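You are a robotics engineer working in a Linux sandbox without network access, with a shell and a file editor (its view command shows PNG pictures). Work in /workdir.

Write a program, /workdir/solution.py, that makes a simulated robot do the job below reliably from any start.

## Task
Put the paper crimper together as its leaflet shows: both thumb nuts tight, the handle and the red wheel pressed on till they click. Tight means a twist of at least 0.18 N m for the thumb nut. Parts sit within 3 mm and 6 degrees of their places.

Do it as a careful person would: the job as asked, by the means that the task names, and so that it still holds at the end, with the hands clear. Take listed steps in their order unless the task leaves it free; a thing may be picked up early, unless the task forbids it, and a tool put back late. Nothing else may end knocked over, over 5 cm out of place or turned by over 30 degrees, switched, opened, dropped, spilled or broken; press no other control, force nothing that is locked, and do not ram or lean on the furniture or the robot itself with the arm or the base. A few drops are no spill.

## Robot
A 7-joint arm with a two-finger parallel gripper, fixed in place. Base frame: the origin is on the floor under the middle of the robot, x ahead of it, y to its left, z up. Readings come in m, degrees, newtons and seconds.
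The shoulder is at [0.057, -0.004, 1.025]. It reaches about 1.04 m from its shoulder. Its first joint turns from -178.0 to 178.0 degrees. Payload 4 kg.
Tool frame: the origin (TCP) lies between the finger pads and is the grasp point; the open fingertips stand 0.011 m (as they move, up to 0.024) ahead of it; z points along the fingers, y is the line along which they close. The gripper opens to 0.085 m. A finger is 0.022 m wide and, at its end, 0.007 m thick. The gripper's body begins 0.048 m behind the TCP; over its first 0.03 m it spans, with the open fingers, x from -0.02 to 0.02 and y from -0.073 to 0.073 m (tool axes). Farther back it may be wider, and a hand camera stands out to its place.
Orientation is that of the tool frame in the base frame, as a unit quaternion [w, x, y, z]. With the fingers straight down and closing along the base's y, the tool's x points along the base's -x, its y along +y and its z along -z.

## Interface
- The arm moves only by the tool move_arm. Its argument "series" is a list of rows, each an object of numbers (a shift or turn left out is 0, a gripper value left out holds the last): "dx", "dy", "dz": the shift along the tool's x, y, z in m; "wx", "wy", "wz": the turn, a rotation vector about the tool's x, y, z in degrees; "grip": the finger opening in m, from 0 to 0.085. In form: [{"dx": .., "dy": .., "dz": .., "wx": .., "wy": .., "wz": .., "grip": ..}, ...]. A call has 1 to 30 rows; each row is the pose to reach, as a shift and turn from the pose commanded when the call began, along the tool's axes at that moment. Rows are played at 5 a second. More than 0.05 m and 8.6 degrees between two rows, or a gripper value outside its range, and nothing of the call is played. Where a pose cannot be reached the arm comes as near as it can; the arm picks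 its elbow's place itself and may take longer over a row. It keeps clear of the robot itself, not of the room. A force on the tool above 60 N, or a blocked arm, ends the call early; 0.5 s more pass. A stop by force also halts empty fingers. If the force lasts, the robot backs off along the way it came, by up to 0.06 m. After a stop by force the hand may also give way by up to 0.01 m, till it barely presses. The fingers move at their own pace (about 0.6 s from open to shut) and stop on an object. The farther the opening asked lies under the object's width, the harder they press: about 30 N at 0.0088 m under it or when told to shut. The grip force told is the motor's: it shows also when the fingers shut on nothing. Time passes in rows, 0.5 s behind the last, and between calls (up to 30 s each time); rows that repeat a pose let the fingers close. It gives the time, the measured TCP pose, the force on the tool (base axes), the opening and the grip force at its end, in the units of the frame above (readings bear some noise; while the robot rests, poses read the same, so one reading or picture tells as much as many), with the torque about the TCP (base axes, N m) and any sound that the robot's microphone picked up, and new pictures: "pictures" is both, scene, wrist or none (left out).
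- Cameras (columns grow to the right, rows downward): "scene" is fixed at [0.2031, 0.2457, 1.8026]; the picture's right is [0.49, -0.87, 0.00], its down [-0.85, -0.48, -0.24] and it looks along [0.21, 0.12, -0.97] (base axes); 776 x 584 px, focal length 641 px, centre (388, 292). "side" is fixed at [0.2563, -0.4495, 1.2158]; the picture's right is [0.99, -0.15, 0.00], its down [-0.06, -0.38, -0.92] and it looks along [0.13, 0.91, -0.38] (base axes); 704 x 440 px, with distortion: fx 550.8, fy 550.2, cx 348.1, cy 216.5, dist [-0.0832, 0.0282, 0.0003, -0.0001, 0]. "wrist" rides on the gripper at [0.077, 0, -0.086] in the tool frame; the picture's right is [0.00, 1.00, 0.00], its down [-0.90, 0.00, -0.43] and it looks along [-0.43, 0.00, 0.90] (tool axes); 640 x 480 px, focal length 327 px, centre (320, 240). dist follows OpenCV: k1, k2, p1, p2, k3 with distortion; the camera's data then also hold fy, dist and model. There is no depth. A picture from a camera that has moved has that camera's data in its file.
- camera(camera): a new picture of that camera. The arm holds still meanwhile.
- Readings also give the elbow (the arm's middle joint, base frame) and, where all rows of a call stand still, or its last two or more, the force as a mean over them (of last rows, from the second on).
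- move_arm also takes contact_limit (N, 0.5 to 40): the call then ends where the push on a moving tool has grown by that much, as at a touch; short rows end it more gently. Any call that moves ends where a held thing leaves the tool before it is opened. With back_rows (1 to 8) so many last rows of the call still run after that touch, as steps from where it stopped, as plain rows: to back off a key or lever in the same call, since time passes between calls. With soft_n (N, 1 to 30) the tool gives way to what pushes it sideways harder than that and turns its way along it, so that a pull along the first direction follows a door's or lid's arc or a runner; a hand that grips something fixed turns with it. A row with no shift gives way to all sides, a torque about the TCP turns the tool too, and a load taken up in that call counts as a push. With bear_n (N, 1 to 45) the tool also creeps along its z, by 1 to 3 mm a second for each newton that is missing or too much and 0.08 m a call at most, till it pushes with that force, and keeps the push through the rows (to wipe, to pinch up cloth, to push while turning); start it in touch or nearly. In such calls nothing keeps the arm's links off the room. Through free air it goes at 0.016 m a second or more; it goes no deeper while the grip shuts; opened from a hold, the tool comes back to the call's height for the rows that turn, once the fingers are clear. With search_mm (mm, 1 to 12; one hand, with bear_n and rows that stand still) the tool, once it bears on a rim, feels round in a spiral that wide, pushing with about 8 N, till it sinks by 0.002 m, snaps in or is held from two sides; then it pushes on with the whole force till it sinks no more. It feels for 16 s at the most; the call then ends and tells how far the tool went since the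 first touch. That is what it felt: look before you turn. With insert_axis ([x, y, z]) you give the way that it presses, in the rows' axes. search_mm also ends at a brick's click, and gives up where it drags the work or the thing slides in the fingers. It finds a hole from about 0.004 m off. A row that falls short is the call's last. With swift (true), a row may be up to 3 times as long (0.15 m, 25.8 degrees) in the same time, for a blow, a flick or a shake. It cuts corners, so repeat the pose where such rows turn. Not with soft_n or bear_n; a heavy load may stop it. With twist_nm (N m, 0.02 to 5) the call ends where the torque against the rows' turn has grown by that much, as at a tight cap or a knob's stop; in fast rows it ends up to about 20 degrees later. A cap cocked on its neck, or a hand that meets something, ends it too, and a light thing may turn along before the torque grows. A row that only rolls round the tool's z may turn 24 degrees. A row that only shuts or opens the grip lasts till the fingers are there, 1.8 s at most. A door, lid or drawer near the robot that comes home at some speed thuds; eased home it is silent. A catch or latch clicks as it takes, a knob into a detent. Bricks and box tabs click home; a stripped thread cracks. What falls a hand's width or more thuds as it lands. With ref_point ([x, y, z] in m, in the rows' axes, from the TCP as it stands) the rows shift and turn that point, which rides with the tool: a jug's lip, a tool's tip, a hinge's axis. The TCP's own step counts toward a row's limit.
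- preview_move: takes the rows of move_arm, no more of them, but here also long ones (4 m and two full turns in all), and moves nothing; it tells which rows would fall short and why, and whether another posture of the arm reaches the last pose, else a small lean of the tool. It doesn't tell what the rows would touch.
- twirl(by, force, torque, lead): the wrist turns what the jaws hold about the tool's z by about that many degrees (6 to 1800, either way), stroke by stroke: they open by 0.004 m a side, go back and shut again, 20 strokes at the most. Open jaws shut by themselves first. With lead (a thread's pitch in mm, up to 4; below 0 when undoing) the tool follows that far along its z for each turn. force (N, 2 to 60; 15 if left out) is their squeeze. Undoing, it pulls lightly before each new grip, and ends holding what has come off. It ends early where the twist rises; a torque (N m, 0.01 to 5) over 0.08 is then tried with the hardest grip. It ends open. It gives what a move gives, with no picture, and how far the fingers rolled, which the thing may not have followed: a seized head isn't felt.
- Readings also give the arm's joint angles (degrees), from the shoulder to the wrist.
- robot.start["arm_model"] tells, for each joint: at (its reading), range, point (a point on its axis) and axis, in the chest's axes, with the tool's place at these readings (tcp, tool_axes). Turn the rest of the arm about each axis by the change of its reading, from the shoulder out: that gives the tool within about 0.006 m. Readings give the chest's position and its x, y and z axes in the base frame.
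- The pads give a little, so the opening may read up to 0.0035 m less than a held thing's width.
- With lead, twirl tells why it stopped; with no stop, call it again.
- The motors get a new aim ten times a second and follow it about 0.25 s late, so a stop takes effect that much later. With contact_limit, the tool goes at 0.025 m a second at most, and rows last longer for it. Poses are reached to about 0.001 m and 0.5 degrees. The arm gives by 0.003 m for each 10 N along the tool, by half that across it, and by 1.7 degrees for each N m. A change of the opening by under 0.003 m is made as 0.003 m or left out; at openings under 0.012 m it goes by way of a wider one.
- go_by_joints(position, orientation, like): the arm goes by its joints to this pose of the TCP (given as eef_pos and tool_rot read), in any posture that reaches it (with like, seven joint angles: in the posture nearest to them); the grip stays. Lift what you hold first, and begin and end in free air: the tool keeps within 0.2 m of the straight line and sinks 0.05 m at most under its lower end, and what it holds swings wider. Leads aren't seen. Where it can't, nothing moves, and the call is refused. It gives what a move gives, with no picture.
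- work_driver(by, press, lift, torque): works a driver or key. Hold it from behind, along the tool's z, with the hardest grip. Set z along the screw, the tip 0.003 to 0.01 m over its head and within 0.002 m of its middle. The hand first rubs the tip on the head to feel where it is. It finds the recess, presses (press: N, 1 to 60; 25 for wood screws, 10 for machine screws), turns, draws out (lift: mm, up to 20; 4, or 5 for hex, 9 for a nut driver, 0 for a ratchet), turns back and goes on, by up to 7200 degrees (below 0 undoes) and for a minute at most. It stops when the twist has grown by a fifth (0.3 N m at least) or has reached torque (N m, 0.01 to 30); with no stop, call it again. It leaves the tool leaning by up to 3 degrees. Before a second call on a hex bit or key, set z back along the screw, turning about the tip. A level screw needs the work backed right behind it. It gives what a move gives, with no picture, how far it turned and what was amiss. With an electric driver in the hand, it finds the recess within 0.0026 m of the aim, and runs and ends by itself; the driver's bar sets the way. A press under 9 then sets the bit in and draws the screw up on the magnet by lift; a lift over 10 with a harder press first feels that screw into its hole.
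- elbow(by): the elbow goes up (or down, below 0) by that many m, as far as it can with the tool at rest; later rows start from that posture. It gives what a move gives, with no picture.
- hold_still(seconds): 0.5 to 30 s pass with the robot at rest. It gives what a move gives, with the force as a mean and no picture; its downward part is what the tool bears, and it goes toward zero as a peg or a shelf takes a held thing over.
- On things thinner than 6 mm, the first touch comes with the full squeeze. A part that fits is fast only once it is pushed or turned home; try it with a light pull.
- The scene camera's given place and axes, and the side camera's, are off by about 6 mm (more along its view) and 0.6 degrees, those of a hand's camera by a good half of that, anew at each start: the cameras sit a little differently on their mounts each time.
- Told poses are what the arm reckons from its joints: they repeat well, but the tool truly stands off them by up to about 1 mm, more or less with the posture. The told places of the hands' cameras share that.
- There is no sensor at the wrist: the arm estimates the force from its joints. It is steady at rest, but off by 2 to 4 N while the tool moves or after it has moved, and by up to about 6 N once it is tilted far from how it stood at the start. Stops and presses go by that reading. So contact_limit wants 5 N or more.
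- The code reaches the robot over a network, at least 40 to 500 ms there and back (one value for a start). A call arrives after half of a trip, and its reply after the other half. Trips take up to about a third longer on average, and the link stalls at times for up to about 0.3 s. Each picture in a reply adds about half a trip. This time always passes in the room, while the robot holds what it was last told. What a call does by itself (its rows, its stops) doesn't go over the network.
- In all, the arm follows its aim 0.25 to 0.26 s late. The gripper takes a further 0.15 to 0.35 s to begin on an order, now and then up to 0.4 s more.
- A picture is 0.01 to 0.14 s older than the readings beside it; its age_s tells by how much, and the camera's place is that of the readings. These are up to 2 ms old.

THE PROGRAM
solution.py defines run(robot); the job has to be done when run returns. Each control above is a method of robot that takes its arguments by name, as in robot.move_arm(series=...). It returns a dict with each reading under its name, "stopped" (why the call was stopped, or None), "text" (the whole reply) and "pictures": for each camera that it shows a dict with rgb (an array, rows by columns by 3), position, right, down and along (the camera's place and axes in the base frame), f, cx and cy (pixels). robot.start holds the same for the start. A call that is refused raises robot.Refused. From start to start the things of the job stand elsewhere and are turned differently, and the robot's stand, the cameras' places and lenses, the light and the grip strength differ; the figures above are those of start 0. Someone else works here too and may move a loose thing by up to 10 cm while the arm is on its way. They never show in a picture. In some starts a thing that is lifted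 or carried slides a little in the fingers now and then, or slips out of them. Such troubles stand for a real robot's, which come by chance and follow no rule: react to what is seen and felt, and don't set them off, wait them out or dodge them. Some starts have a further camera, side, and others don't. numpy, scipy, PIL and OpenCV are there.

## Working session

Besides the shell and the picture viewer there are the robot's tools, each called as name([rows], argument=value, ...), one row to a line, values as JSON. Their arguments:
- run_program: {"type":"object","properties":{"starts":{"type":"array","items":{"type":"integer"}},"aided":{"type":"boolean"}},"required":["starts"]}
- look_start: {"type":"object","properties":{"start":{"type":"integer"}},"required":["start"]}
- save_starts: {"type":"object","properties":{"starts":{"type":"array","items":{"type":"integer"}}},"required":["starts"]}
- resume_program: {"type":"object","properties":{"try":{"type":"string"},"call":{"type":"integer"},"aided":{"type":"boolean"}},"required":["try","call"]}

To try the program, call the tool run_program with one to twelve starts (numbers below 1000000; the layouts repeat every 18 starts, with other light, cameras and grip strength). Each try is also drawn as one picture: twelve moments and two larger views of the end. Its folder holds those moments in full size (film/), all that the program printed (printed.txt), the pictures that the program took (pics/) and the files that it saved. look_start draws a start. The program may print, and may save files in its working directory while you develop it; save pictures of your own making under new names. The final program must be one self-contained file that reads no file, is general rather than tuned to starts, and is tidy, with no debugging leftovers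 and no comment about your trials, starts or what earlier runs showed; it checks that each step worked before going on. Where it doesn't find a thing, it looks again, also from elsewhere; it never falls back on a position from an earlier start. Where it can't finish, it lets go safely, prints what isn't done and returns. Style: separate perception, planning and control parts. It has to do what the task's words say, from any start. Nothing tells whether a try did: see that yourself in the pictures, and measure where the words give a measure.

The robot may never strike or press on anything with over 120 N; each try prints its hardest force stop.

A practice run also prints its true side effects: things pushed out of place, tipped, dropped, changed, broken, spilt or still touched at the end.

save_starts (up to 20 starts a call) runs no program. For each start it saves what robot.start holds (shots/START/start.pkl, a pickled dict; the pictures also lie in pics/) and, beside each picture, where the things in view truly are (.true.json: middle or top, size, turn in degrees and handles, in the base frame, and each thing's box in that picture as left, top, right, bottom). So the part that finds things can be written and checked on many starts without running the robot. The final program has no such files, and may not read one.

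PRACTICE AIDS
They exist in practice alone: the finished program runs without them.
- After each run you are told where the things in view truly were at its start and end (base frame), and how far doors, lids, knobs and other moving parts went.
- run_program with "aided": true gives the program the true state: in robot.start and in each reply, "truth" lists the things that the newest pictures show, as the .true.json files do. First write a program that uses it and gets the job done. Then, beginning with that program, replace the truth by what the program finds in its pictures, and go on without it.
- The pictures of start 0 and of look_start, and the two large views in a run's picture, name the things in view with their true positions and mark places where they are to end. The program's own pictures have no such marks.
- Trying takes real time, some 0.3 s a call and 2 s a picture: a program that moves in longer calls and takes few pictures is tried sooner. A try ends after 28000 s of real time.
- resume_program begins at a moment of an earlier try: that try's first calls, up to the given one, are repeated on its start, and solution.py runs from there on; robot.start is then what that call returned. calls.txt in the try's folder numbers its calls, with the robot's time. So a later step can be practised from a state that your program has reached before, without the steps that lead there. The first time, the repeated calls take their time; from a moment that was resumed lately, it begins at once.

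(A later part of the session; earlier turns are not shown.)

run_program(starts=[210,222,223,224,230,231,233,228,229,235,237,239], aided=true)

```text
start 210: the program ran to its end; ended at 937 s after 179 calls; force stops 0; side effects: none; picture: runs/012_start210/film.png
truly, at the start (base frame, m): fluted roller middle [0.311, 0.648, 0.762], turned -166.0 degrees; rubber roller middle [0.355, 0.703, 0.762], turned -159.0 degrees; bridge plate middle [0.275, 0.525, 0.76], turned -61.0 degrees; feed table middle [0.731, 0.333, 0.753], turned -44.0 degrees; bearing block middle [0.476, 0.302, 0.75], turned 172.0 degrees; bearing block middle [0.558, 0.212, 0.754], turned -44.0 degrees; feed table middle [0.677, 0.276, 0.753], turned -44.0 degrees; bearing block middle [0.637, 0.215, 0.754], turned -44.0 degrees; bearing block middle [0.598, 0.174, 0.754], turned -44.0 degrees; thumb nut middle [0.656, 0.119, 0.752], turned -114.0 degrees; thumb nut middle [0.732, 0.071, 0.752], turned -33.0 degrees; carrying handle middle [0.767, 0.175, 0.751], turned -43.0 degrees; turning wheel middle [0.719, 0.148, 0.757], turned 19.0 degrees; fittings tray middle [0.704, 0.22, 0.746], turned -44.0 degrees
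truly, at the end (base frame, m): fluted roller middle [0.523, 0.452, 0.782], turned 45.0 degrees; rubber roller middle [0.516, 0.46, 0.818], turned -135.0 degrees; bridge plate middle [0.517, 0.459, 0.856], turned -45.0 degrees; feed table middle [0.483, 0.426, 0.803], turned -45.0 degrees; bearing block middle [0.463, 0.512, 0.8], turned 135.0 degrees; bearing block middle [0.568, 0.408, 0.8], turned -45.0 degrees; feed table middle [0.549, 0.493, 0.803], turned -45.0 degrees; bearing block middle [0.464, 0.512, 0.836], turned -45.0 degrees; bearing block middle [0.568, 0.408, 0.836], turned -45.0 degrees; thumb nut middle [0.451, 0.499, 0.863], turned -117.0 degrees; thumb nut middle [0.581, 0.42, 0.863], turned -30.0 degrees; carrying handle middle [0.517, 0.459, 0.873], turned 135.0 degrees; turning wheel middle [0.586, 0.39, 0.782], turned -135.0 degrees; crimper frame middle [0.516, 0.46, 0.804], turned -45.0 degrees; crimper leaflet middle [0.687, 0.654, 0.873], turned -48.0 degrees; roller tray middle [0.292, 0.63, 0.751], turned -47.0 degrees
front feed table: the feed table left the fingers
The crimper is put together.

start 222: the program ran to its end; ended at 973 s after 193 calls; force stops 0; side effects: none; picture: runs/012_start222/film.png
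truly, at the start (base frame, m): fluted roller middle [0.071, 0.658, 0.762], turned -131.0 degrees; rubber roller middle [0.121, 0.708, 0.762], turned -124.0 degrees; bridge plate middle [-0.005, 0.601, 0.76], turned -53.0 degrees; feed table middle [0.471, 0.349, 0.753], turned -42.0 degrees; bearing block middle [0.297, 0.326, 0.75], turned 52.0 degrees; bearing block middle [0.251, 0.349, 0.75], turned -112.0 degrees; feed table middle [0.419, 0.29, 0.753], turned -42.0 degrees; bearing block middle [0.381, 0.228, 0.754], turned -42.0 degrees; bearing block middle [0.332, 0.182, 0.754], turned 150.0 degrees; thumb nut middle [0.376, 0.171, 0.752], turned 139.0 degrees; thumb nut middle [0.448, 0.07, 0.752], turned 126.0 degrees; carrying handle middle [0.491, 0.149, 0.751], turned 29.0 degrees; turning wheel middle [0.544, 0.23, 0.757], turned -42.0 degrees; fittings tray middle [0.448, 0.235, 0.746], turned -42.0 degrees; folded cream t-shirt middle [0.785, 0.142, 0.771], turned -44.0 degrees; folded cream t-shirt middle [0.789, 0.152, 0.75], turned -46.0 degrees
truly, at the end (base frame, m): fluted roller middle [0.275, 0.488, 0.782], turned -135.0 degrees; rubber roller middle [0.269, 0.495, 0.818], turned -135.0 degrees; bridge plate middle [0.27, 0.495, 0.856], turned -45.0 degrees; feed table middle [0.235, 0.461, 0.803], turned -45.0 degrees; bearing block middle [0.217, 0.547, 0.8], turned -45.0 degrees; bearing block middle [0.216, 0.547, 0.836], turned -45.0 degrees; feed table middle [0.302, 0.528, 0.803], turned -45.0 degrees; bearing block middle [0.321, 0.443, 0.8], turned -45.0 degrees; bearing block middle [0.321, 0.442, 0.836], turned 135.0 degrees; thumb nut middle [0.204, 0.535, 0.863], turned 157.0 degrees; thumb nut middle [0.334, 0.455,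 0.863], turned 99.0 degrees; carrying handle middle [0.27, 0.495, 0.873], turned -45.0 degrees; turning wheel middle [0.337, 0.425, 0.782], turned 45.0 degrees; crimper frame middle [0.269, 0.495, 0.804], turned -45.0 degrees; crimper leaflet middle [0.38, 0.703, 0.873], turned -44.0 degrees; roller tray middle [0.051, 0.643, 0.751], turned -53.0 degrees
back feed table: it isn't between the fingers
left thumb nut: the thumb nut left the fingers
The crimper is put together.

start 223: the program ran to its end; ended at 875 s after 169 calls; force stops 0; side effects: none; picture: runs/012_start223/film.png
truly, at the start (base frame, m): fluted roller middle [0.142, 0.716, 0.762], turned -118.0 degrees; rubber roller middle [0.179, 0.776, 0.762], turned -111.0 degrees; bridge plate middle [0.081, 0.643, 0.76], turned -40.0 degrees; feed table middle [0.591, 0.398, 0.753], turned -48.0 degrees; bearing block middle [0.466, 0.292, 0.754], turned 136.0 degrees; bearing block middle [0.353, 0.39, 0.75], turned 27.0 degrees; feed table middle [0.534, 0.346, 0.753], turned -48.0 degrees; bearing block middle [0.514, 0.27, 0.754], turned 41.0 degrees; bearing block middle [0.384, 0.292, 0.754], turned 141.0 degrees; thumb nut middle [0.482, 0.179, 0.752], turned -164.0 degrees; thumb nut middle [0.54, 0.157, 0.752], turned -48.0 degrees; carrying handle middle [0.597, 0.206, 0.751], turned -59.0 degrees; turning wheel middle [0.651, 0.273, 0.757], turned -48.0 degrees; fittings tray middle [0.556, 0.288, 0.746], turned -48.0 degrees
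truly, at the end (base frame, m): fluted roller middle [0.381, 0.524, 0.782], turned 45.0 degrees; rubber roller middle [0.375, 0.53, 0.818], turned -135.0 degrees; bridge plate middle [0.375, 0.531, 0.856], turned -45.0 degrees; feed table middle [0.341, 0.498, 0.803], turned -45.0 degrees; bearing block middle [0.322, 0.582, 0.836], turned 135.0 degrees; bearing block middle [0.322, 0.583, 0.8], turned -45.0 degrees; feed table middle [0.408, 0.564, 0.803], turned -45.0 degrees; bearing block middle [0.427, 0.478, 0.8], turned 135.0 degrees; bearing block middle [0.427, 0.479, 0.836], turned 135.0 degrees; thumb nut middle [0.44, 0.491, 0.863], turned -177.0 degrees; thumb nut middle [0.31, 0.57, 0.863], turned -35.0 degrees; carrying handle middle [0.375, 0.531, 0.873], turned -45.0 degrees; turning wheel middle [0.444, 0.461, 0.782], turned -136.0 degrees; crimper frame middle [0.375, 0.53, 0.804], turned -45.0 degrees; crimper leaflet middle [0.505, 0.726, 0.873], turned -46.0 degrees; roller tray middle [0.126, 0.696, 0.751], turned -40.0 degrees
The crimper is put together.

start 224: the program ran to its end; ended at 762 s after 93 calls; force stops 0; side effects: none; picture: runs/012_start224/film.png
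truly, at the start (base frame, m): fluted roller middle [0.098, 0.699, 0.762], turned -126.0 degrees; rubber roller middle [0.144, 0.753, 0.762], turned -119.0 degrees; bridge plate middle [0.027, 0.635, 0.76], turned -48.0 degrees; feed table middle [0.517, 0.392, 0.753], turned -42.0 degrees; bearing block middle [0.364, 0.274, 0.754], turned 33.0 degrees; bearing block middle [0.29, 0.382, 0.75], turned 140.0 degrees; feed table middle [0.453, 0.345, 0.753], turned -19.0 degrees; bearing block middle [0.426, 0.272, 0.754], turned -42.0 degrees; bearing block middle [0.388, 0.23, 0.754], turned -42.0 degrees; thumb nut middle [0.589, 0.21, 0.752], turned -153.0 degrees; thumb nut middle [0.44, 0.163, 0.752], turned 3.0 degrees; carrying handle middle [0.507, 0.183, 0.751], turned -43.0 degrees; turning wheel middle [0.553, 0.271, 0.757], turned -66.0 degrees; fittings tray middle [0.493, 0.279, 0.746], turned -42.0 degrees
truly, at the end (base frame, m): fluted roller middle [0.235, 0.585, 0.782], turned 33.0 degrees; rubber roller middle [0.115, 0.796, 0.762], turned 39.0 degrees; bridge plate middle [-0.003, 0.677, 0.76], turned -50.0 degrees; feed table middle [0.288, 0.447, 0.749], turned -58.0 degrees; bearing block middle [0.364, 0.274, 0.754], turned 33.0 degrees; bearing block middle [0.29, 0.381, 0.75], turned 138.0 degrees; feed table middle [0.268, 0.618, 0.803], turned -57.0 degrees; bearing block middle [0.426, 0.272, 0.754], turned -42.0 degrees; bearing block middle [0.388, 0.23, 0.754], turned -42.0 degrees; thumb nut middle [0.589, 0.21, 0.752], turned -153.0 degrees; thumb nut middle [0.44, 0.163, 0.752], turned 3.0 degrees; carrying handle middle [0.507, 0.183, 0.751], turned -43.0 degrees; turning wheel middle [0.553, 0.271, 0.757], turned -66.0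 degrees; crimper frame middle [0.23, 0.593, 0.804], turned -57.0 degrees; crimper leaflet middle [0.447, 0.725, 0.873], turned -49.0 degrees; roller tray middle [0.043, 0.734, 0.751], turned -51.0 degrees
front feed table: the feed table left the fingers
front feed table: it can't be gripped
front feed table: it can't be gripped
front feed table: it can't be gripped
front feed table: it can't be gripped
front feed table: it can't be gripped
front feed table: it can't be gripped
front feed table: it can't be gripped
Not mounted: front feed table, lower left bearing block, lower right bearing block, rubber roller, upper left bearing block, upper right bearing block, bridge plate, left thumb nut, right thumb nut, carrying handle, red wheel

start 230: the program ran to its end; ended at 917 s after 168 calls; force stops 0; side effects: none; picture: runs/012_start230/film.png
truly, at the start (base frame, m): fluted roller middle [0.171, 0.695, 0.762], turned -116.0 degrees; rubber roller middle [0.212, 0.753, 0.762], turned -110.0 degrees; bridge plate middle [0.106, 0.653, 0.76], turned -35.0 degrees; feed table middle [0.588, 0.402, 0.753], turned -45.0 degrees; bearing block middle [0.454, 0.351, 0.754], turned -7.0 degrees; bearing block middle [0.366, 0.358, 0.75], turned 11.0 degrees; feed table middle [0.533, 0.346, 0.753], turned -45.0 degrees; bearing block middle [0.491, 0.286, 0.754], turned -45.0 degrees; bearing block middle [0.451, 0.246, 0.754], turned -45.0 degrees; thumb nut middle [0.583, 0.153, 0.752], turned 157.0 degrees; thumb nut middle [0.548, 0.119, 0.752], turned -35.0 degrees; carrying handle middle [0.612, 0.219, 0.751], turned 89.0 degrees; turning wheel middle [0.654, 0.279, 0.757], turned -45.0 degrees; fittings tray middle [0.559, 0.29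, 0.746], turned -45.0 degrees
truly, at the end (base frame, m): fluted roller middle [0.382, 0.524, 0.782], turned 45.0 degrees; rubber roller middle [0.375, 0.531, 0.818], turned -135.0 degrees; bridge plate middle [0.375, 0.53, 0.856], turned -45.0 degrees; feed table middle [0.342, 0.497, 0.803], turned -45.0 degrees; bearing block middle [0.427, 0.478, 0.836], turned 135.0 degrees; bearing block middle [0.323, 0.583, 0.8], turned -45.0 degrees; feed table middle [0.408, 0.564, 0.803], turned -45.0 degrees; bearing block middle [0.427, 0.479, 0.8], turned -45.0 degrees; bearing block middle [0.323, 0.583, 0.836], turned -45.0 degrees; thumb nut middle [0.31, 0.57, 0.863], turned -115.0 degrees; thumb nut middle [0.44, 0.491, 0.863], turned -18.0 degrees; carrying handle middle [0.375, 0.53, 0.873], turned -45.0 degrees; turning wheel middle [0.444, 0.461, 0.782], turned 45.0 degrees; crimper frame middle [0.375, 0.53, 0.804], turned -45.0 degrees; crimper leaflet middle [0.472, 0.741, 0.873], turned -46.0 degrees; roller tray middle [0.153, 0.678, 0.751], turned -44.0 degrees
The crimper is put together.

start 231: the program ran to its end; ended at 36 s after 19 calls; force stops 0; side effects: none; picture: runs/012_start231/film.png
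truly, at the start (base frame, m): fluted roller middle [0.103, 0.655, 0.762], turned -133.0 degrees; rubber roller middle [0.144, 0.712, 0.762], turned -126.0 degrees; bridge plate middle [0.052, 0.577, 0.76], turned 119.0 degrees; feed table middle [0.534, 0.317, 0.753], turned -45.0 degrees; bearing block middle [0.384, 0.253, 0.754], turned 1.0 degrees; bearing block middle [0.357, 0.314, 0.75], turned 28.0 degrees; feed table middle [0.479, 0.262, 0.753], turned -45.0 degrees; bearing block middle [0.437, 0.201, 0.754], turned -45.0 degrees; bearing block middle [0.397, 0.161, 0.754], turned -45.0 degrees; thumb nut middle [0.448, 0.12, 0.752], turned -45.0 degrees; thumb nut middle [0.495, 0.073, 0.752], turned -45.0 degrees; carrying handle middle [0.526, 0.141, 0.762], turned -45.0 degrees; turning wheel middle [0.562, 0.177, 0.757], turned 25.0 degrees; fittings tray middle [0.504, 0.205, 0.746], turned -45.0 degrees
truly, at the end (base frame, m): fluted roller middle [0.103, 0.655, 0.762], turned -133.0 degrees; rubber roller middle [0.144, 0.712, 0.762], turned -126.0 degrees; bridge plate middle [0.052, 0.577, 0.76], turned 119.0 degrees; feed table middle [0.534, 0.317, 0.753], turned -45.0 degrees; bearing block middle [0.384, 0.253, 0.754], turned 1.0 degrees; bearing block middle [0.357, 0.314, 0.75], turned 28.0 degrees; feed table middle [0.479, 0.262, 0.753], turned -45.0 degrees; bearing block middle [0.437, 0.201, 0.754], turned -45.0 degrees; bearing block middle [0.397, 0.161, 0.754], turned -45.0 degrees; thumb nut middle [0.448, 0.12, 0.752], turned -45.0 degrees; thumb nut middle [0.495, 0.073, 0.752], turned -45.0 degrees; carrying handle middle [0.526, 0.141, 0.762], turned -45.0 degrees; turning wheel middle [0.562, 0.177, 0.757], turned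 25.0 degrees; crimper frame middle [0.304, 0.46, 0.804], turned -45.0 degrees
fluted roller: the arm stopped short (out of reach)
fluted roller: the arm stopped short (out of reach)
fluted roller: the arm stopped short (out of reach)
fluted roller: the arm stopped short (out of reach)
fluted roller: the arm stopped short (out of reach)
fluted roller: the arm stopped short (out of reach)
fluted roller: the arm stopped short (out of reach)
fluted roller: the arm stopped short (out of reach)
Not mounted: fluted roller, back feed table, front feed table, lower left bearing block, lower right bearing block, rubber roller, upper left bearing block, upper right bearing block, bridge plate, left thumb nut, right thumb nut, carrying handle, red wheel

start 233: the program ran to its end; ended at 842 s after 170 calls; force stops 0; side effects: none; picture: runs/012_start233/film.png
truly, at the start (base frame, m): fluted roller middle [0.185, 0.538, 0.762], turned -105.0 degrees; rubber roller middle [0.22, 0.599, 0.762], turned -97.0 degrees; bridge plate middle [0.1, 0.445, 0.76], turned 166.0 degrees; feed table middle [0.626, 0.214, 0.753], turned -48.0 degrees; bearing block middle [0.503, 0.118, 0.754], turned -60.0 degrees; bearing block middle [0.383, 0.181, 0.75], turned -23.0 degrees; feed table middle [0.568, 0.162, 0.753], turned -48.0 degrees; bearing block middle [0.65, 0.124, 0.754], turned -39.0 degrees; bearing block middle [0.637, -0.009, 0.754], turned -128.0 degrees; thumb nut middle [0.519, 0.037, 0.752], turned 31.0 degrees; thumb nut middle [0.574, -0.027, 0.752], turned -48.0 degrees; carrying handle middle [0.614, 0.048, 0.751], turned 66.0 degrees; turning wheel middle [0.685, 0.089, 0.757], turned -48.0 degrees
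truly, at the end (base frame, m): fluted roller middle [0.417, 0.347, 0.782], turned -135.0 degrees; rubber roller middle [0.41, 0.354, 0.818], turned 45.0 degrees; bridge plate middle [0.41, 0.354, 0.856], turned 135.0 degrees; feed table middle [0.377, 0.32, 0.803], turned 135.0 degrees; bearing block middle [0.358, 0.406, 0.8], turned -45.0 degrees; bearing block middle [0.358, 0.406, 0.836], turned 135.0 degrees; feed table middle [0.444, 0.387, 0.803], turned -45.0 degrees; bearing block middle [0.462, 0.301, 0.836], turned 135.0 degrees; bearing block middle [0.462, 0.301, 0.8], turned -45.0 degrees; thumb nut middle [0.345, 0.393, 0.863], turned 66.0 degrees; thumb nut middle [0.475, 0.314, 0.863], turned -39.0 degrees; carrying handle middle [0.41, 0.354, 0.873], turned -45.0 degrees; turning wheel middle [0.479, 0.284, 0.782], turned -135.0 degrees; crimper frame middle [0.41, 0.354, 0.804], turned -45.0 degrees; crimper leaflet middle [0.53, 0.578, 0.873], turned -41.0 degrees; roller tray middle [0.169, 0.519, 0.751], turned -38.0 degrees
The crimper is put together.

start 228: the program ran to its end; ended at 853 s after 167 calls; force stops 0; side effects: none; picture: runs/012_start228/film.png
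truly, at the start (base frame, m): fluted roller middle [0.311, 0.648, 0.762], turned -166.0 degrees; rubber roller middle [0.355, 0.703, 0.762], turned -159.0 degrees; bridge plate middle [0.275, 0.525, 0.76], turned -61.0 degrees; feed table middle [0.731, 0.333, 0.753], turned -44.0 degrees; bearing block middle [0.476, 0.302, 0.75], turned 172.0 degrees; bearing block middle [0.558, 0.212, 0.754], turned -44.0 degrees; feed table middle [0.677, 0.276, 0.753], turned -44.0 degrees; bearing block middle [0.637, 0.215, 0.754], turned -44.0 degrees; bearing block middle [0.598, 0.174, 0.754], turned -44.0 degrees; thumb nut middle [0.656, 0.119, 0.752], turned -114.0 degrees; thumb nut middle [0.732, 0.071, 0.752], turned -33.0 degrees; carrying handle middle [0.767, 0.175, 0.751], turned -43.0 degrees; turning wheel middle [0.719, 0.148, 0.757], turned 19.0 degrees; crimper frame middle [0.516, 0.46, 0.804], turned -45.0 degrees; roller tray middle [0.292, 0.631, 0.751], turned -47.0 degrees
truly, at the end (base frame, m): fluted roller middle [0.523, 0.453, 0.782], turned 45.0 degrees; rubber roller middle [0.516, 0.46, 0.818], turned -135.0 degrees; bridge plate middle [0.517, 0.459, 0.856], turned -45.0 degrees; feed table middle [0.483, 0.427, 0.803], turned -45.0 degrees; bearing block middle [0.464, 0.512, 0.8], turned 135.0 degrees; bearing block middle [0.568, 0.408, 0.8], turned -45.0 degrees; feed table middle [0.549, 0.493, 0.803], turned -45.0 degrees; bearing block middle [0.464, 0.512, 0.836], turned -45.0 degrees; bearing block middle [0.568, 0.407, 0.836], turned -45.0 degrees; thumb nut middle [0.451, 0.499, 0.863], turned -111.0 degrees; thumb nut middle [0.581, 0.42, 0.863], turned -19.0 degrees; carrying handle middle [0.517, 0.459, 0.873], turned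 135.0 degrees; turning wheel middle [0.586, 0.39, 0.782], turned -135.0 degrees; crimper frame middle [0.516, 0.46, 0.804], turned -45.0 degrees; crimper leaflet middle [0.687, 0.654, 0.873], turned -48.0 degrees; roller tray middle [0.292, 0.631, 0.751], turned -47.0 degrees
The crimper is put together.

start 229: the program ran to its end; ended at 822 s after 164 calls; force stops 0; side effects: none; picture: runs/012_start229/film.png
truly, at the start (base frame, m): fluted roller middle [0.175, 0.644, 0.762], turned -125.0 degrees; rubber roller middle [0.22, 0.699, 0.762], turned -119.0 degrees; bridge plate middle [0.105, 0.58, 0.76], turned -48.0 degrees; feed table middle [0.573, 0.322, 0.753], turned 132.0 degrees; bearing block middle [0.406, 0.293, 0.75], turned 177.0 degrees; bearing block middle [0.358, 0.268, 0.75], turned -76.0 degrees; feed table middle [0.524, 0.25, 0.753], turned -41.0 degrees; bearing block middle [0.507, 0.165, 0.754], turned -54.0 degrees; bearing block middle [0.45, 0.144, 0.754], turned -41.0 degrees; thumb nut middle [0.532, 0.088, 0.752], turned 15.0 degrees; thumb nut middle [0.565, 0.031, 0.752], turned 159.0 degrees; carrying handle middle [0.58, 0.134, 0.762], turned -41.0 degrees; turning wheel middle [0.617, 0.187, 0.757], turned 60.0 degrees; fittings tray middle [0.554, 0.196, 0.746], turned -41.0 degrees; crimper frame middle [0.375, 0.46, 0.804], turned -45.0 degrees
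truly, at the end (base frame, m): fluted roller middle [0.382, 0.453, 0.782], turned -135.0 degrees; rubber roller middle [0.374, 0.46, 0.818], turned -135.0 degrees; bridge plate middle [0.375, 0.459, 0.856], turned -45.0 degrees; feed table middle [0.342, 0.426, 0.803], turned 135.0 degrees; bearing block middle [0.427, 0.407, 0.836], turned -44.0 degrees; bearing block middle [0.322, 0.512, 0.8], turned -45.0 degrees; feed table middle [0.407, 0.493, 0.803], turned -45.0 degrees; bearing block middle [0.427, 0.407, 0.8], turned -45.0 degrees; bearing block middle [0.322, 0.512, 0.836], turned -45.0 degrees; thumb nut middle [0.31, 0.499, 0.863], turned 33.0 degrees; thumb nut middle [0.44, 0.42, 0.863], turned 177.0 degrees; carrying handle middle [0.375, 0.459, 0.873], turned -45.0 degrees; turning wheel middle [0.444, 0.39, 0.782], turned -135.0 degrees; crimper frame middle [0.375, 0.46, 0.804], turned -45.0 degrees; crimper leaflet middle [0.5, 0.68, 0.873], turned -50.0 degrees; roller tray middle [0.156, 0.628, 0.751], turned -48.0 degrees
back feed table: the fingers met something
The crimper is put together.

start 235: the program ran to its end; ended at 864 s after 171 calls; force stops 0; side effects: none; picture: runs/012_start235/film.png
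truly, at the start (base frame, m): fluted roller middle [0.162, 0.658, 0.762], turned -114.0 degrees; rubber roller middle [0.195, 0.72, 0.762], turned -107.0 degrees; bridge plate middle [0.106, 0.581, 0.76], turned -36.0 degrees; feed table middle [0.588, 0.331, 0.753], turned -45.0 degrees; bearing block middle [0.356, 0.326, 0.75], turned 143.0 degrees; bearing block middle [0.391, 0.277, 0.75], turned 57.0 degrees; feed table middle [0.533, 0.276, 0.753], turned -45.0 degrees; bearing block middle [0.517, 0.211, 0.754], turned 180.0 degrees; bearing block middle [0.451, 0.175, 0.754], turned -45.0 degrees; thumb nut middle [0.496, 0.164, 0.752], turned -155.0 degrees; thumb nut middle [0.524, 0.086, 0.752], turned -127.0 degrees; carrying handle middle [0.588, 0.136, 0.751], turned 21.0 degrees; turning wheel middle [0.636, 0.221, 0.757], turned 116.0 degrees; fittings tray middle [0.559, 0.219, 0.746], turned -45.0 degrees
truly, at the end (base frame, m): fluted roller middle [0.381, 0.453, 0.782], turned -135.0 degrees; rubber roller middle [0.374, 0.46, 0.818], turned -135.0 degrees; bridge plate middle [0.375, 0.46, 0.856], turned -45.0 degrees; feed table middle [0.341, 0.427, 0.803], turned -45.0 degrees; bearing block middle [0.427, 0.408, 0.836], turned 134.0 degrees; bearing block middle [0.323, 0.512, 0.836], turned 135.0 degrees; feed table middle [0.408, 0.493, 0.803], turned -45.0 degrees; bearing block middle [0.323, 0.512, 0.8], turned 135.0 degrees; bearing block middle [0.427, 0.407, 0.8], turned -45.0 degrees; thumb nut middle [0.31, 0.499, 0.863], turned -157.0 degrees; thumb nut middle [0.44, 0.42, 0.863], turned -156.0 degrees; carrying handle middle [0.375, 0.46, 0.873], turned -45.0 degrees; turning wheel middle [0.444, 0.39, 0.782], turned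 45.0 degrees; crimper frame middle [0.375, 0.46, 0.804], turned -45.0 degrees; crimper leaflet middle [0.536, 0.651, 0.873], turned -40.0 degrees; roller tray middle [0.147, 0.637, 0.751], turned -36.0 degrees
The crimper is put together.

start 237: the program ran to its end; ended at 818 s after 161 calls; force stops 0; side effects: none; picture: runs/012_start237/film.png
truly, at the start (base frame, m): fluted roller middle [0.46, 0.255, 0.762], turned -166.0 degrees; rubber roller middle [0.53, 0.267, 0.762], turned -159.0 degrees; bridge plate middle [0.365, 0.252, 0.76], turned -88.0 degrees; feed table middle [0.55, -0.232, 0.753], turned -90.0 degrees; bearing block middle [0.4, -0.19, 0.754], turned -90.0 degrees; bearing block middle [0.358, -0.19, 0.754], turned -94.0 degrees; feed table middle [0.472, -0.232, 0.753], turned -90.0 degrees; bearing block middle [0.421, -0.288, 0.754], turned 78.0 degrees; bearing block middle [0.343, -0.245, 0.754], turned -90.0 degrees; thumb nut middle [0.35, -0.31, 0.752], turned -90.0 degrees; thumb nut middle [0.295, -0.14, 0.748], turned -127.0 degrees; carrying handle middle [0.373, -0.363, 0.751], turned 28.0 degrees; turning wheel middle [0.51, -0.365, 0.757], turned -90.0 degrees; crimper frame middle [0.49, 0.01, 0.804], turned -90.0 degrees; crimper leaflet middle [0.713, 0.001, 0.873], turned -89.0 degrees; roller tray middle [0.435, 0.254, 0.751], turned -88.0 degrees
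truly, at the end (base frame, m): fluted roller middle [0.49, 0.001, 0.782], turned -180.0 degrees; rubber roller middle [0.49, 0.011, 0.818], turned 0.0 degrees; bridge plate middle [0.49, 0.01, 0.856], turned -90.0 degrees; feed table middle [0.443, 0.01, 0.803], turned 90.0 degrees; bearing block middle [0.49, 0.084, 0.8], turned -90.0 degrees; bearing block middle [0.49, -0.064, 0.836], turned -90.0 degrees; feed table middle [0.537, 0.01, 0.803], turned -90.0 degrees; bearing block middle [0.49, -0.064, 0.8], turned 89.0 degrees; bearing block middle [0.49, 0.084, 0.836], turned -90.0 degrees; thumb nut middle [0.472, 0.084, 0.863], turned -57.0 degrees; thumb nut middle [0.508, -0.064, 0.863], turned -140.0 degrees; carrying handle middle [0.49, 0.01, 0.873], turned 90.0 degrees; turning wheel middle [0.49, -0.088, 0.782], turned -180.0 degrees; crimper frame middle [0.49, 0.01, 0.804], turned -90.0 degrees; crimper leaflet middle [0.713, 0.001, 0.873], turned -89.0 degrees; roller tray middle [0.436, 0.254, 0.751], turned -88.0 degrees
The crimper is put together.

start 239: the program ran to its end; ended at 141 s after 43 calls; force stops 0; side effects: none; picture: runs/012_start239/film.png
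truly, at the start (base frame, m): fluted roller middle [0.482, 0.353, 0.762], turned -165.0 degrees; rubber roller middle [0.553, 0.358, 0.762], turned -159.0 degrees; bridge plate middle [0.399, 0.376, 0.76], turned -77.0 degrees; feed table middle [0.548, -0.133, 0.753], turned -88.0 degrees; bearing block middle [0.34, -0.011, 0.75], turned -69.0 degrees; bearing block middle [0.412, -0.129, 0.754], turned -115.0 degrees; feed table middle [0.47, -0.135, 0.753], turned -88.0 degrees; bearing block middle [0.414, -0.188, 0.754], turned -77.0 degrees; bearing block middle [0.327, -0.173, 0.754], turned 89.0 degrees; thumb nut middle [0.35, -0.217, 0.752], turned -88.0 degrees; thumb nut middle [0.34, -0.272, 0.752], turned -170.0 degrees; carrying handle middle [0.421, -0.255, 0.762], turned -88.0 degrees; turning wheel middle [0.475, -0.266, 0.757], turned -54.0 degrees; crimper frame middle [0.49, 0.11, 0.804], turned -90.0 degrees; fittings tray middle [0.449, -0.194, 0.746], turned -88.0 degrees; crimper leaflet middle [0.737, 0.107, 0.873], turned -92.0 degrees
truly, at the end (base frame, m): fluted roller middle [0.482, 0.353, 0.762], turned -165.0 degrees; rubber roller middle [0.553, 0.358, 0.762], turned -159.0 degrees; bridge plate middle [0.399, 0.376, 0.76], turned -77.0 degrees; feed table middle [0.548, -0.133, 0.753], turned -88.0 degrees; bearing block middle [0.34, -0.011, 0.75], turned -69.0 degrees; bearing block middle [0.412, -0.129, 0.754], turned -115.0 degrees; feed table middle [0.47, -0.135, 0.753], turned -88.0 degrees; bearing block middle [0.414, -0.188, 0.754], turned -77.0 degrees; bearing block middle [0.327, -0.173, 0.754], turned 89.0 degrees; thumb nut middle [0.35, -0.217, 0.752], turned -88.0 degrees; thumb nut middle [0.34, -0.272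, 0.752], turned -170.0 degrees; carrying handle middle [0.421, -0.255, 0.762], turned -88.0 degrees; turning wheel middle [0.475, -0.266, 0.757], turned -54.0 degrees; crimper frame middle [0.49, 0.11, 0.804], turned -90.0 degrees; crimper leaflet middle [0.737, 0.107, 0.873], turned -92.0 degrees; roller tray middle [0.457, 0.355, 0.751], turned -94.0 degrees
fluted roller: the arm stopped short (out of reach)
fluted roller: the arm stopped short (out of reach)
fluted roller: the arm stopped short (out of reach)
fluted roller: the arm stopped short (out of reach)
fluted roller: the arm stopped short (out of reach)
fluted roller: the arm stopped short (out of reach)
fluted roller: the arm stopped short (out of reach)
fluted roller: the arm stopped short (out of reach)
Not mounted: fluted roller, back feed table, front feed table, lower left bearing block, lower right bearing block, rubber roller, upper left bearing block, upper right bearing block, bridge plate, left thumb nut, right thumb nut, carrying handle, red wheel
```

```bash
cd /workdir; cat v/lg.sh; v/lg.sh 12_231 0 19 ' seen ' | head -80
```

```text
#!/bin/bash
# lg.sh run from to
d=$(ls -d /workdir/runs/$(printf %03d ${1%_*})_start${1#*_}); f=$d/log.txt; [ -f $f ] || f=$d/printed.txt
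awk -v a=$2 -v b=$3 '{ if (match($0,/^\[[0-9]+\]/)) n=substr($0,2,RLENGTH-2)+0; if (n>=a && n<=b) print }' $f | grep -v -E "${4:- travel |  seen }" | sed 's/  */ /g; s/stopped in row/row/; s/; the commanded.*//; s/the force on the tool changed by as much as was asked/touch/' | cut -c1-170
[2] ! out of reach, approached as far as the arm can: row 20 (row 20: joint 1 at its end (1 is at the shoulder); short by 0.022 m and 8.0 degrees)
[2] SETBACK the arm stopped short (out of reach) [ 346.76 303.03 1003.11]
[2] ===== fluted roller setback 9.2 [175.2, -38.4, 96.5, 95.8, 38.9, 80.9, -47.8]
[4] ! out of reach, approached as far as the arm can: row 2 (row 2: joint 1 at its end (1 is at the shoulder); short by 0.008 m and 5.0 degrees)
[4] SETBACK the arm stopped short (out of reach) [ 346.17 306.87 1051.18]
[4] ===== fluted roller setback 12.8 [175.7, -34.8, 96.3, 88.8, 34.8, 86.9, -40.7]
[6] ! out of reach, approached as far as the arm can: row 1 (row 1: joint 1 at its end (1 is at the shoulder); short by 0.005 m and 3.0 degrees)
[6] SETBACK the arm stopped short (out of reach) [ 346.18 305.46 1101.18]
[6] ===== fluted roller setback 16.4 [175.3, -35.0, 90.3, 81.5, 35.5, 95.6, -41.0]
[7] ! out of reach, approached as far as the arm can: row 5 (row 5: joint 1 at its end (1 is at the shoulder); short by 0.014 m and 0.0 degrees)
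[8] ! out of reach, approached as far as the arm can: row 2 (row 2: joint 1 at its end (1 is at the shoulder); short by 0.01 m and 5.0 degrees)
[8] SETBACK the arm stopped short (out of reach) [ 346.21 307. 1117.68]
[8] ===== fluted roller setback 19.6 [175.7, -32.0, 93.7, 78.7, 32.2, 96.0, -34.7]
[9] ! out of reach, approached as far as the arm can: row 5 (row 5: joint 1 at its end (1 is at the shoulder); short by 0.017 m and 0.0 degrees)
[10] ! out of reach, approached as far as the arm can: row 2 (row 2: joint 1 at its end (1 is at the shoulder); short by 0.011 m and 5.0 degrees)
[10] SETBACK the arm stopped short (out of reach) [ 344.44 307.96 1130.9 ]
[10] ===== fluted roller setback 22.8 [175.0, -29.8, 94.6, 77.4, 30.2, 95.9, -30.3]
[11] ! out of reach, approached as far as the arm can: row 4 (row 4: joint 1 at its end (1 is at the shoulder); short by 0.008 m and 0.0 degrees)
[12] ! out of reach, approached as far as the arm can: row 2 (row 2: joint 1 at its end (1 is at the shoulder); short by 0.011 m and 5.0 degrees)
[12] SETBACK the arm stopped short (out of reach) [ 344.61 310.22 1136. ]
[12] ===== fluted roller setback 25.8 [175.7, -31.0, 93.1, 76.1, 31.5, 97.6, -28.9]
[13] ! out of reach, approached as far as the arm can: row 4 (row 4: joint 1 at its end (1 is at the shoulder); short by 0.009 m and 0.0 degrees)
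[14] ! out of reach, approached as far as the arm can: row 1 (row 1: joint 1 at its end (1 is at the shoulder); short by 0.004 m and 1.0 degrees)
[14] SETBACK the arm stopped short (out of reach) [ 345.81 311.27 1142.3 ]
[14] ===== fluted roller setback 28.7 [175.7, -30.0, 94.3, 75.0, 30.3, 97.6, -27.0]
[15] ! out of reach, approached as far as the arm can: row 4 (row 4: joint 1 at its end (1 is at the shoulder); short by 0.009 m and 0.0 degrees)
[16] ! out of reach, approached as far as the arm can: row 1 (row 1: joint 1 at its end (1 is at the shoulder); short by 0.004 m and 1.0 degrees)
[16] SETBACK the arm stopped short (out of reach) [ 346.95 312.97 1148.84]
[16] ===== fluted roller setback 31.5 [175.1, -29.8, 93.4, 74.5, 30.4, 97.5, -25.9]
[17] ! out of reach, approached as far as the arm can: row 4 (row 4: joint 1 at its end (1 is at the shoulder); short by 0.009 m and 0.0 degrees)
[18] ! out of reach, approached as far as the arm can: row 1 (row 1: joint 1 at its end (1 is at the shoulder); short by 0.009 m and 1.0 degrees)
[19] ! out of reach, approached as far as the arm can: row 4 (row 4: joint 1 at its end (1 is at the shoulder); short by 0.003 m and 0.0 degrees)
[19] end; cpu 4.3899
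```

```bash
cd /workdir; cat p/4_planning.py
```

```text
# ======================================================================================================================
# Planning
# ======================================================================================================================

SHOULDER = np.array([0.06, 0, 1.025])
UPPER_ARM, FOREARM, WRIST_TO_TCP = 0.4208, 0.3144, 0.3095
REACH = 0.727
REGRIP_COST = 2.5
FINGERS_DOWN = turn(Y, 180)


def joint_angles(tool):
    """The joints' angles for a tool pose, with the elbow upright."""
    wrist = tool.p - WRIST_TO_TCP * tool.R[:, 2] - SHOULDER
    span = min(np.linalg.norm(wrist), REACH)
    base = np.arctan2(wrist[1], wrist[0])
    elbow = np.arccos(np.clip((span ** 2 - UPPER_ARM ** 2 - FOREARM ** 2) / (2 * UPPER_ARM * FOREARM), -1, 1))
    shoulder = (np.arctan2(np.hypot(*wrist[:2]), wrist[2])
                - np.arctan2(FOREARM * np.sin(elbow), UPPER_ARM + FOREARM * np.cos(elbow)))
    cb, sb, cp, sp = np.cos(base), np.sin(base), np.cos(shoulder + elbow), np.sin(shoulder + elbow)
    rest = np.array([[cb * cp, sb * cp, -sp], [-sb, cb, 0], [cb * sp, sb * sp, cp]]) @ tool.R
    return np.degrees([base, shoulder, 0, elbow, -np.arctan2(rest[1, 2], rest[0, 2]),
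                       np.arccos(np.clip(rest[2, 2], -1, 1)), -np.arctan2(-rest[2, 1], rest[2, 0])])


def attitude(q):
    """The tool's rotation at these joint angles."""
    return turn(Z, q[0]) @ turn(Y, q[1] + q[3]) @ turn(Z, -q[4]) @ turn(Y, q[5]) @ turn(Z, 180 - q[6])


def stretch(tool):
    return np.linalg.norm(tool.p - WRIST_TO_TCP * tool.R[:, 2] - SHOULDER)


def lean(tool):
    return np.degrees(np.arccos(np.clip(-tool.R[2, 2], -1, 1)))


def strain(tool):
    """How awkward a pose is for the arm: 0 when it is easy, infinite when it is beyond it."""
    if lean(tool) > 67 or stretch(tool) > REACH:
        return np.inf
    q = np.abs(joint_angles(tool))
    if q[3] > 141 or not 12 < q[5] < 111 or q[4] > 120 or q[6] > 166:
        return np.inf
    return (2 * ramp(stretch(tool), 0.69, REACH) + ramp(q[3], 122, 141) + 2 * ramp(-q[5], -28, -10) + ramp(q[5], 100, 111)
            + 3 * ramp(q[4], 70, 120) + 1.5 * ramp(q[6], 125, 166) + 0.2 * q[6] / 180)


def within_reach(tool):
    """The pose, drawn in toward the shoulder as far as the arm's length asks."""
    wrist = tool.p - WRIST_TO_TCP * tool.R[:, 2] - SHOULDER
    excess = np.hypot(*wrist[:2]) - np.sqrt(max((REACH + 2 * MM) ** 2 - wrist[2] ** 2, 0.01))
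    return tool.shifted(-max(excess, 0) * unit(wrist * (1, 1, 0)))


class Obstacles:
    """The things that the hand has to keep clear of, as points on their surfaces."""
    CELL = 0.005

    def __init__(self, scene, but=None):
        things = scene.things(but) + [scene.leaflet()] if scene.frame else []
        spacings = [(12 if thing.kind is LEAFLET else 5 if thing.kind in TRAYS else 3) * MM for thing in things]
        self.clouds = [SHOULDER[None]] + [t.pose @ t.kind.bulk.skin(spacing) for t, spacing in zip(things, spacings)]
        self.middles = np.array([(cloud.min(0) + cloud.max(0)) / 2 for cloud in self.clouds])
        self.radii = np.array([np.linalg.norm(np.ptp(cloud, axis=0)) / 2 for cloud in self.clouds])

    def plus(self, thing):
        """These obstacles and one more."""
        more = copy.copy(self)
        more.clouds = self.clouds + [thing.pose @ thing.kind.shape.skin(3 * MM)]
        more.middles, more.radii = np.vstack([self.middles, thing.centre]), np.r_[self.radii, thing.kind.shape.radius]
        return more

    def clearance(self, shape, pose, enough):
        """How far a shape at a pose stays from the obstacles and the bench; no more than enough is told."""
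        corners = pose @ shape.corners
        low, high = corners.min(0) - enough, corners.max(0) + enough
        gaps = np.linalg.norm(self.middles - np.clip(self.middles, low, high), axis=1)
        least = min(enough, corners[:, 2].min() - BENCH)
        for index in np.flatnonzero(gaps < self.radii):
            cloud = self.clouds[index]
            near = cloud[((cloud > low) & (cloud < high)).all(1)]
            if len(near):
                least = min(least, shape.distance(pose.inv() @ near).min())
        return least

    def crowding(self, tool, gap):
        """How cramped the hand is at a pose: 0 with room to spare, infinite when it might touch."""
        cost = 0
        for shape, (least, enough) in zip(hand_shapes(round(gap / MM)), ((1.2, 3), (2.5, 6), (6, 15))):
            room = self.clearance(shape, tool, enough * MM) / MM
            if room < least:
                return np.inf
            cost += ramp(-room, -enough, -least)
        return cost

    def heights(self, margin):
        """A map of the highest point within a margin of each cell, over 2.4 m round the robot."""
        points = np.vstack(self.clouds)
        tops = np.full((480, 480), BENCH, np.float32)
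        np.maximum.at(tops, self.cells(points), points[:, 2])
        return cv2.dilate(tops, np.ones((2 * int(margin / self.CELL) + 1,) * 2, np.uint8))

    def cells(self, points):
        return tuple(np.clip(np.round(points[:, :2] / self.CELL).astype(int) + 240, 0, 479).T)


def route(start, roll, goal, obstacles, gap, load=None):
    """Waypoints from one pose to another, over the obstacles, with the wrist turning as its joints allow. roll is
    the last joint's angle at the start, and load the held thing, in the tool frame."""
    points = np.vstack([shape.skin(0.012) for shape in hand_shapes(round(gap / MM))]
                       + ([load.pose @ load.kind.shape.skin(0.008)] if load else []))
    tops, steps = obstacles.heights(0.02), np.linspace(0, 1, 31)
    first, last = joint_angles(start), joint_angles(goal)
    first[6] += 360 * round((roll - first[6]) / 360)
    poses = [Pose(start.p + t * (goal.p - start.p), attitude(first + t * (last - first))) for t in steps]
    poses[0], poses[-1] = start, goal
    lift = np.zeros(len(steps))
    for _ in range(2):
        lifted = [within_reach(pose.shifted(up * Z)) @ points for pose, up in zip(poses, lift)]
        lift = roof(np.maximum(lift + [(tops[obstacles.cells(p)] - p[:, 2]).max() + 0.018 for p in lifted], 0))
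    return [start] + [within_reach(pose.shifted(up * Z)) for pose, up in zip(poses, lift)] + [goal]


def roof(values):
    """The lowest line over the values that has no dip."""
    top, at = values.copy(), np.arange(len(values))
    for i, j in itertools.combinations(at, 2):
        top[i:j + 1] = np.maximum(top[i:j + 1], np.interp(at[i:j + 1], (i, j), (values[i], values[j])))
    return top


def viewpoint(target, distance, roll, obstacles, heading=None):
    """An easy tool pose from which the wrist camera has a target clear of the fingers, along a heading if given."""
    options = []
    for yaw in range(0, 360, 15) if heading is None else heading + np.arange(-45, 46, 15):
        for tilt in (0, -15, 15, -30, 30):
            R = turn(Z, yaw) @ turn(Y, -tilt) @ FINGERS_DOWN
            pose = Pose(target - R @ (CAMERA_MOUNT @ (distance * (Z - 0.17 * Y))), R)
            detour = abs(joint_angles(pose)[6] - roll) / 120 if heading is None else abs(yaw - heading) / 20
            options.append((strain(pose) + abs(tilt) / 15 + detour, pose))
    for cost, pose in sorted(options, key=lambda option: option[0]):
        if cost < np.inf and obstacles.crowding(pose.shifted(-0.02 * Z), FULL_OPENING) < 1:
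            return pose
    return None


class Grasp:
    """How a part is moved: by which grip, with the tool where in the part's own frame, from which pose to which
    (each as the twin that suits the hand), and with what opening the fingers come up to it. A direct grasp takes it
    to its seat; a guided one takes up a part that is already on its way in."""

    def __init__(self, grip, hand, source, target, back, gap, cost):
        self.grip, self.hand, self.source, self.target = grip, hand, source, target
        self.back, self.gap, self.cost, self.direct, self.guided = back, gap, cost, True, False


def hand_poses(kind):
    """Every way to hold a part: the grip, the tool's pose in the part's frame, and a cost."""
    for grip in kind.grips:
        across = np.roll(grip.closing, 1)
        rolled_alike = kind.axis is not None and abs(kind.axis @ grip.closing) > 0.5
        for side, angle in itertools.product(SIDES, [0] if rolled_alike else range(0, 360, 15)):
            y, z = side * grip.closing, turn(grip.closing, angle) @ across
            for rank, bite in enumerate(grip.bites):
                hand = Pose(grip.centre + (bite - fingertip(grip.width)) * z, np.c_[np.cross(y, z), y, z])
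                yield grip, hand, grip.cost + 0.5 * rank


class Station:
    """One end of a move: a part's pose there, what is round it, where the hand comes from, and the tool poses
    that have been tried before."""

    def __init__(self, thing, obstacles, back, upright=False, tried=()):
        self.kind, self.back, self.upright = thing.kind, back, upright
        self.tried = [tool for tool in tried if np.linalg.norm(tool.p - thing.centre) < 0.06]
        self.others, self.obstacles = obstacles, obstacles.plus(thing)
        self.twins = [thing.kind.turned(thing.pose, thing.pose.R @ twin) for twin in thing.kind.twins()]
        self.ups = np.array([twin.R[2] for twin in self.twins])
        self.steady = thing.kind.axis is None or abs(thing.pose.R[2] @ thing.kind.axis) > 0.9

    def options(self, hand):
        """The twins that the arm can serve with the hand placed so on the part, with their costs, easiest first."""
        options = []
        for index in np.flatnonzero(self.ups @ hand.R[:, 2] < (-0.995 if self.upright else -0.2)):
            tool = self.twins[index] @ hand
            repeats = sum(np.less(tool.distance(other), (5 * MM, 10)).all() for other in self.tried)
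            cost = strain(tool) + 1.2 * (lean(tool) / 30) ** 1.5 + 1.5 * repeats
            if cost < np.inf and strain(tool.shifted(self.back)) < np.inf:
                options.append((cost, self.twins[index]))
        return sorted(options, key=lambda option: option[0])

    def best(self, options, hand, grip, plays):
        """The cheapest of the options that leaves the hand room and has nothing else between the fingers: its cost,
        its twin, and the fingers' opening."""
        best, pads = (np.inf, None, None), hand_shapes(round(grip.width / MM))[0]
        for (cost, twin), (rank, play) in itertools.product(options, enumerate(plays)):
            tool, gap = twin @ hand, min(grip.width + 2 * play, FULL_OPENING)
            cost += 0.4 * rank
            for back, opening in ((0, grip.width + 6 * MM), (0, gap), (0.3, gap), (0.6, gap), (1, gap)):
                if cost < best[0]:
                    cost += self.obstacles.crowding(tool.shifted(back * self.back), opening) * (0.5 if back == 0 else 0.1)
            if cost < best[0] and self.others.clearance(pads, tool, MM) >= MM:
                best = (cost, twin, gap)
        return best


def plan_grasp(source, target):
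    """The best grasp that takes a part from one station to another, or None."""
    candidates = []
    for grip, hand, cost in hand_poses(source.kind):
        picks = source.options(hand)
        places = picks and target.options(hand)
        if places:
            candidates.append((cost + picks[0][0] + places[0][0], cost, grip, hand, picks, places))
    best = None
    for least, cost, grip, hand, picks, places in sorted(candidates, key=lambda candidate: candidate[0]):
        if best and least >= best.cost:
            break
        pick_cost, pick, gap = source.best(picks, hand, grip, (9 * MM, 5 * MM))
        if pick_cost < np.inf:
            place_cost, place, _ = target.best(places, hand, grip, (4 * MM,))
            if cost + pick_cost + place_cost < (best.cost if best else np.inf):
                best = Grasp(grip, hand, pick, place, source.back, gap, cost + pick_cost + place_cost)
    return best


def loose_station(scene, thing):
    obstacles = Obstacles(scene, but=thing)
    top = obstacles.heights(0.01)[obstacles.cells(thing.pose @ thing.kind.shape.skin(0.008))].max()
    return Station(thing, obstacles, max(0.04, top + 0.015 - thing.foot) * Z, tried=scene.gripped)


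def seat_station(scene, seat, leaving, short):
    frame = scene.frame.pose
    part = Thing(seat.kind, frame @ seat.pose.shifted(-short * seat.way))
    back = -(seat.travel + 0.015) * frame.R @ seat.way
    return Station(part, Obstacles(scene, but=leaving), back, upright=seat.kind is NUT)


def spare_stations(scene, thing):
    """The ways to lay a part down for a new grip, at a clear and handy spot of the fittings tray or the bench."""
    kind, obstacles = thing.kind, Obstacles(scene, but=thing)
    spots = [(tray.pose @ shift, BENCH + TRAY_FLOOR) for tray in scene.trays if tray.kind is TRAYS[0]
             for shift in grid(0.1 * X, 0.1 * Y, 0.025)]
    spots += [(scene.frame.pose @ (x, -0.125, 0), BENCH) for x in (-0.05, 0, 0.05)]
    tops = obstacles.heights(kind.shape.radius + 0.01), obstacles.heights(kind.shape.radius + 0.04)

    def drawback(spot):
        near, far = (top[obstacles.cells(spot[0][None])][0] - spot[1] > 3 * MM for top in tops)
        return 1.0 * near + 0.06 * far + 0.1 * (spot[1] == BENCH) + abs(np.hypot(*spot[0][:2]) - 0.55)

    place, floor = min(spots, key=drawback)
    return [Station(Thing(kind, kind.resting(rest, yaw, place, floor)), obstacles, 0.04 * Z)
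            for rest in kind.rests for yaw in kind.yaws(rest, 45)]


def plan_push(scene, thing, seat):
    """The grasp that takes a part which stands in its guide all the way home, or None."""
    station = seat_station(scene, seat, thing, 0)
    grasp = plan_grasp(station, station)
    if grasp:
        grasp.source, grasp.target, grasp.guided = seat.kind.nearest_twin(thing.pose, grasp.source), grasp.source, True
    return grasp


def plan_move(scene, thing, seat, regrips):
    """The first grasp of the best way to bring a part to its seat: directly, or by way of one or two new grips."""
    best = scene.in_guide(seat, thing) and plan_push(scene, thing, seat)
    if best:
        return best
    source, goal = loose_station(scene, thing), seat_station(scene, seat, thing, seat.short)
    best = plan_grasp(source, goal)
    if not regrips or best and best.cost < 2 * REGRIP_COST:
        return best
    stops, ahead = spare_stations(scene, thing), [(0, goal)]
    for usable in ([stop for stop in stops if stop.steady], stops):
        legs = [(plan_grasp(stop, station), cost, stop) for stop in usable for cost, station in ahead]
        ahead = sorted(((cost + leg.cost + REGRIP_COST, stop) for leg, cost, stop in legs if leg), key=lambda a: a[0])
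        for cost, stop in ahead:
            first = plan_grasp(source, stop) if not best or cost < best.cost else None
            if first and (not best or cost + first.cost < best.cost):
                best, first.cost, first.direct = first, cost + first.cost, False
        if best and best.cost < 4.6 * REGRIP_COST:
            break
        ahead = [(0, goal)] + ahead[:5]
    return best


def hover_pose(grasp, kind):
    """The pose over a grasp from which the wrist camera has the whole part in its picture."""
    for height in grasp.back[2] + 0.03 * np.arange(1, 5):
        tool = within_reach((grasp.source @ grasp.hand).shifted(height * Z))
        corners = ((tool @ CAMERA_MOUNT).inv() @ grasp.source) @ kind.shape.corners
        if (np.abs(corners[:, :2]) < corners[:, 2:] * (0.88, 0.63)).all():
            break
    return tool
```

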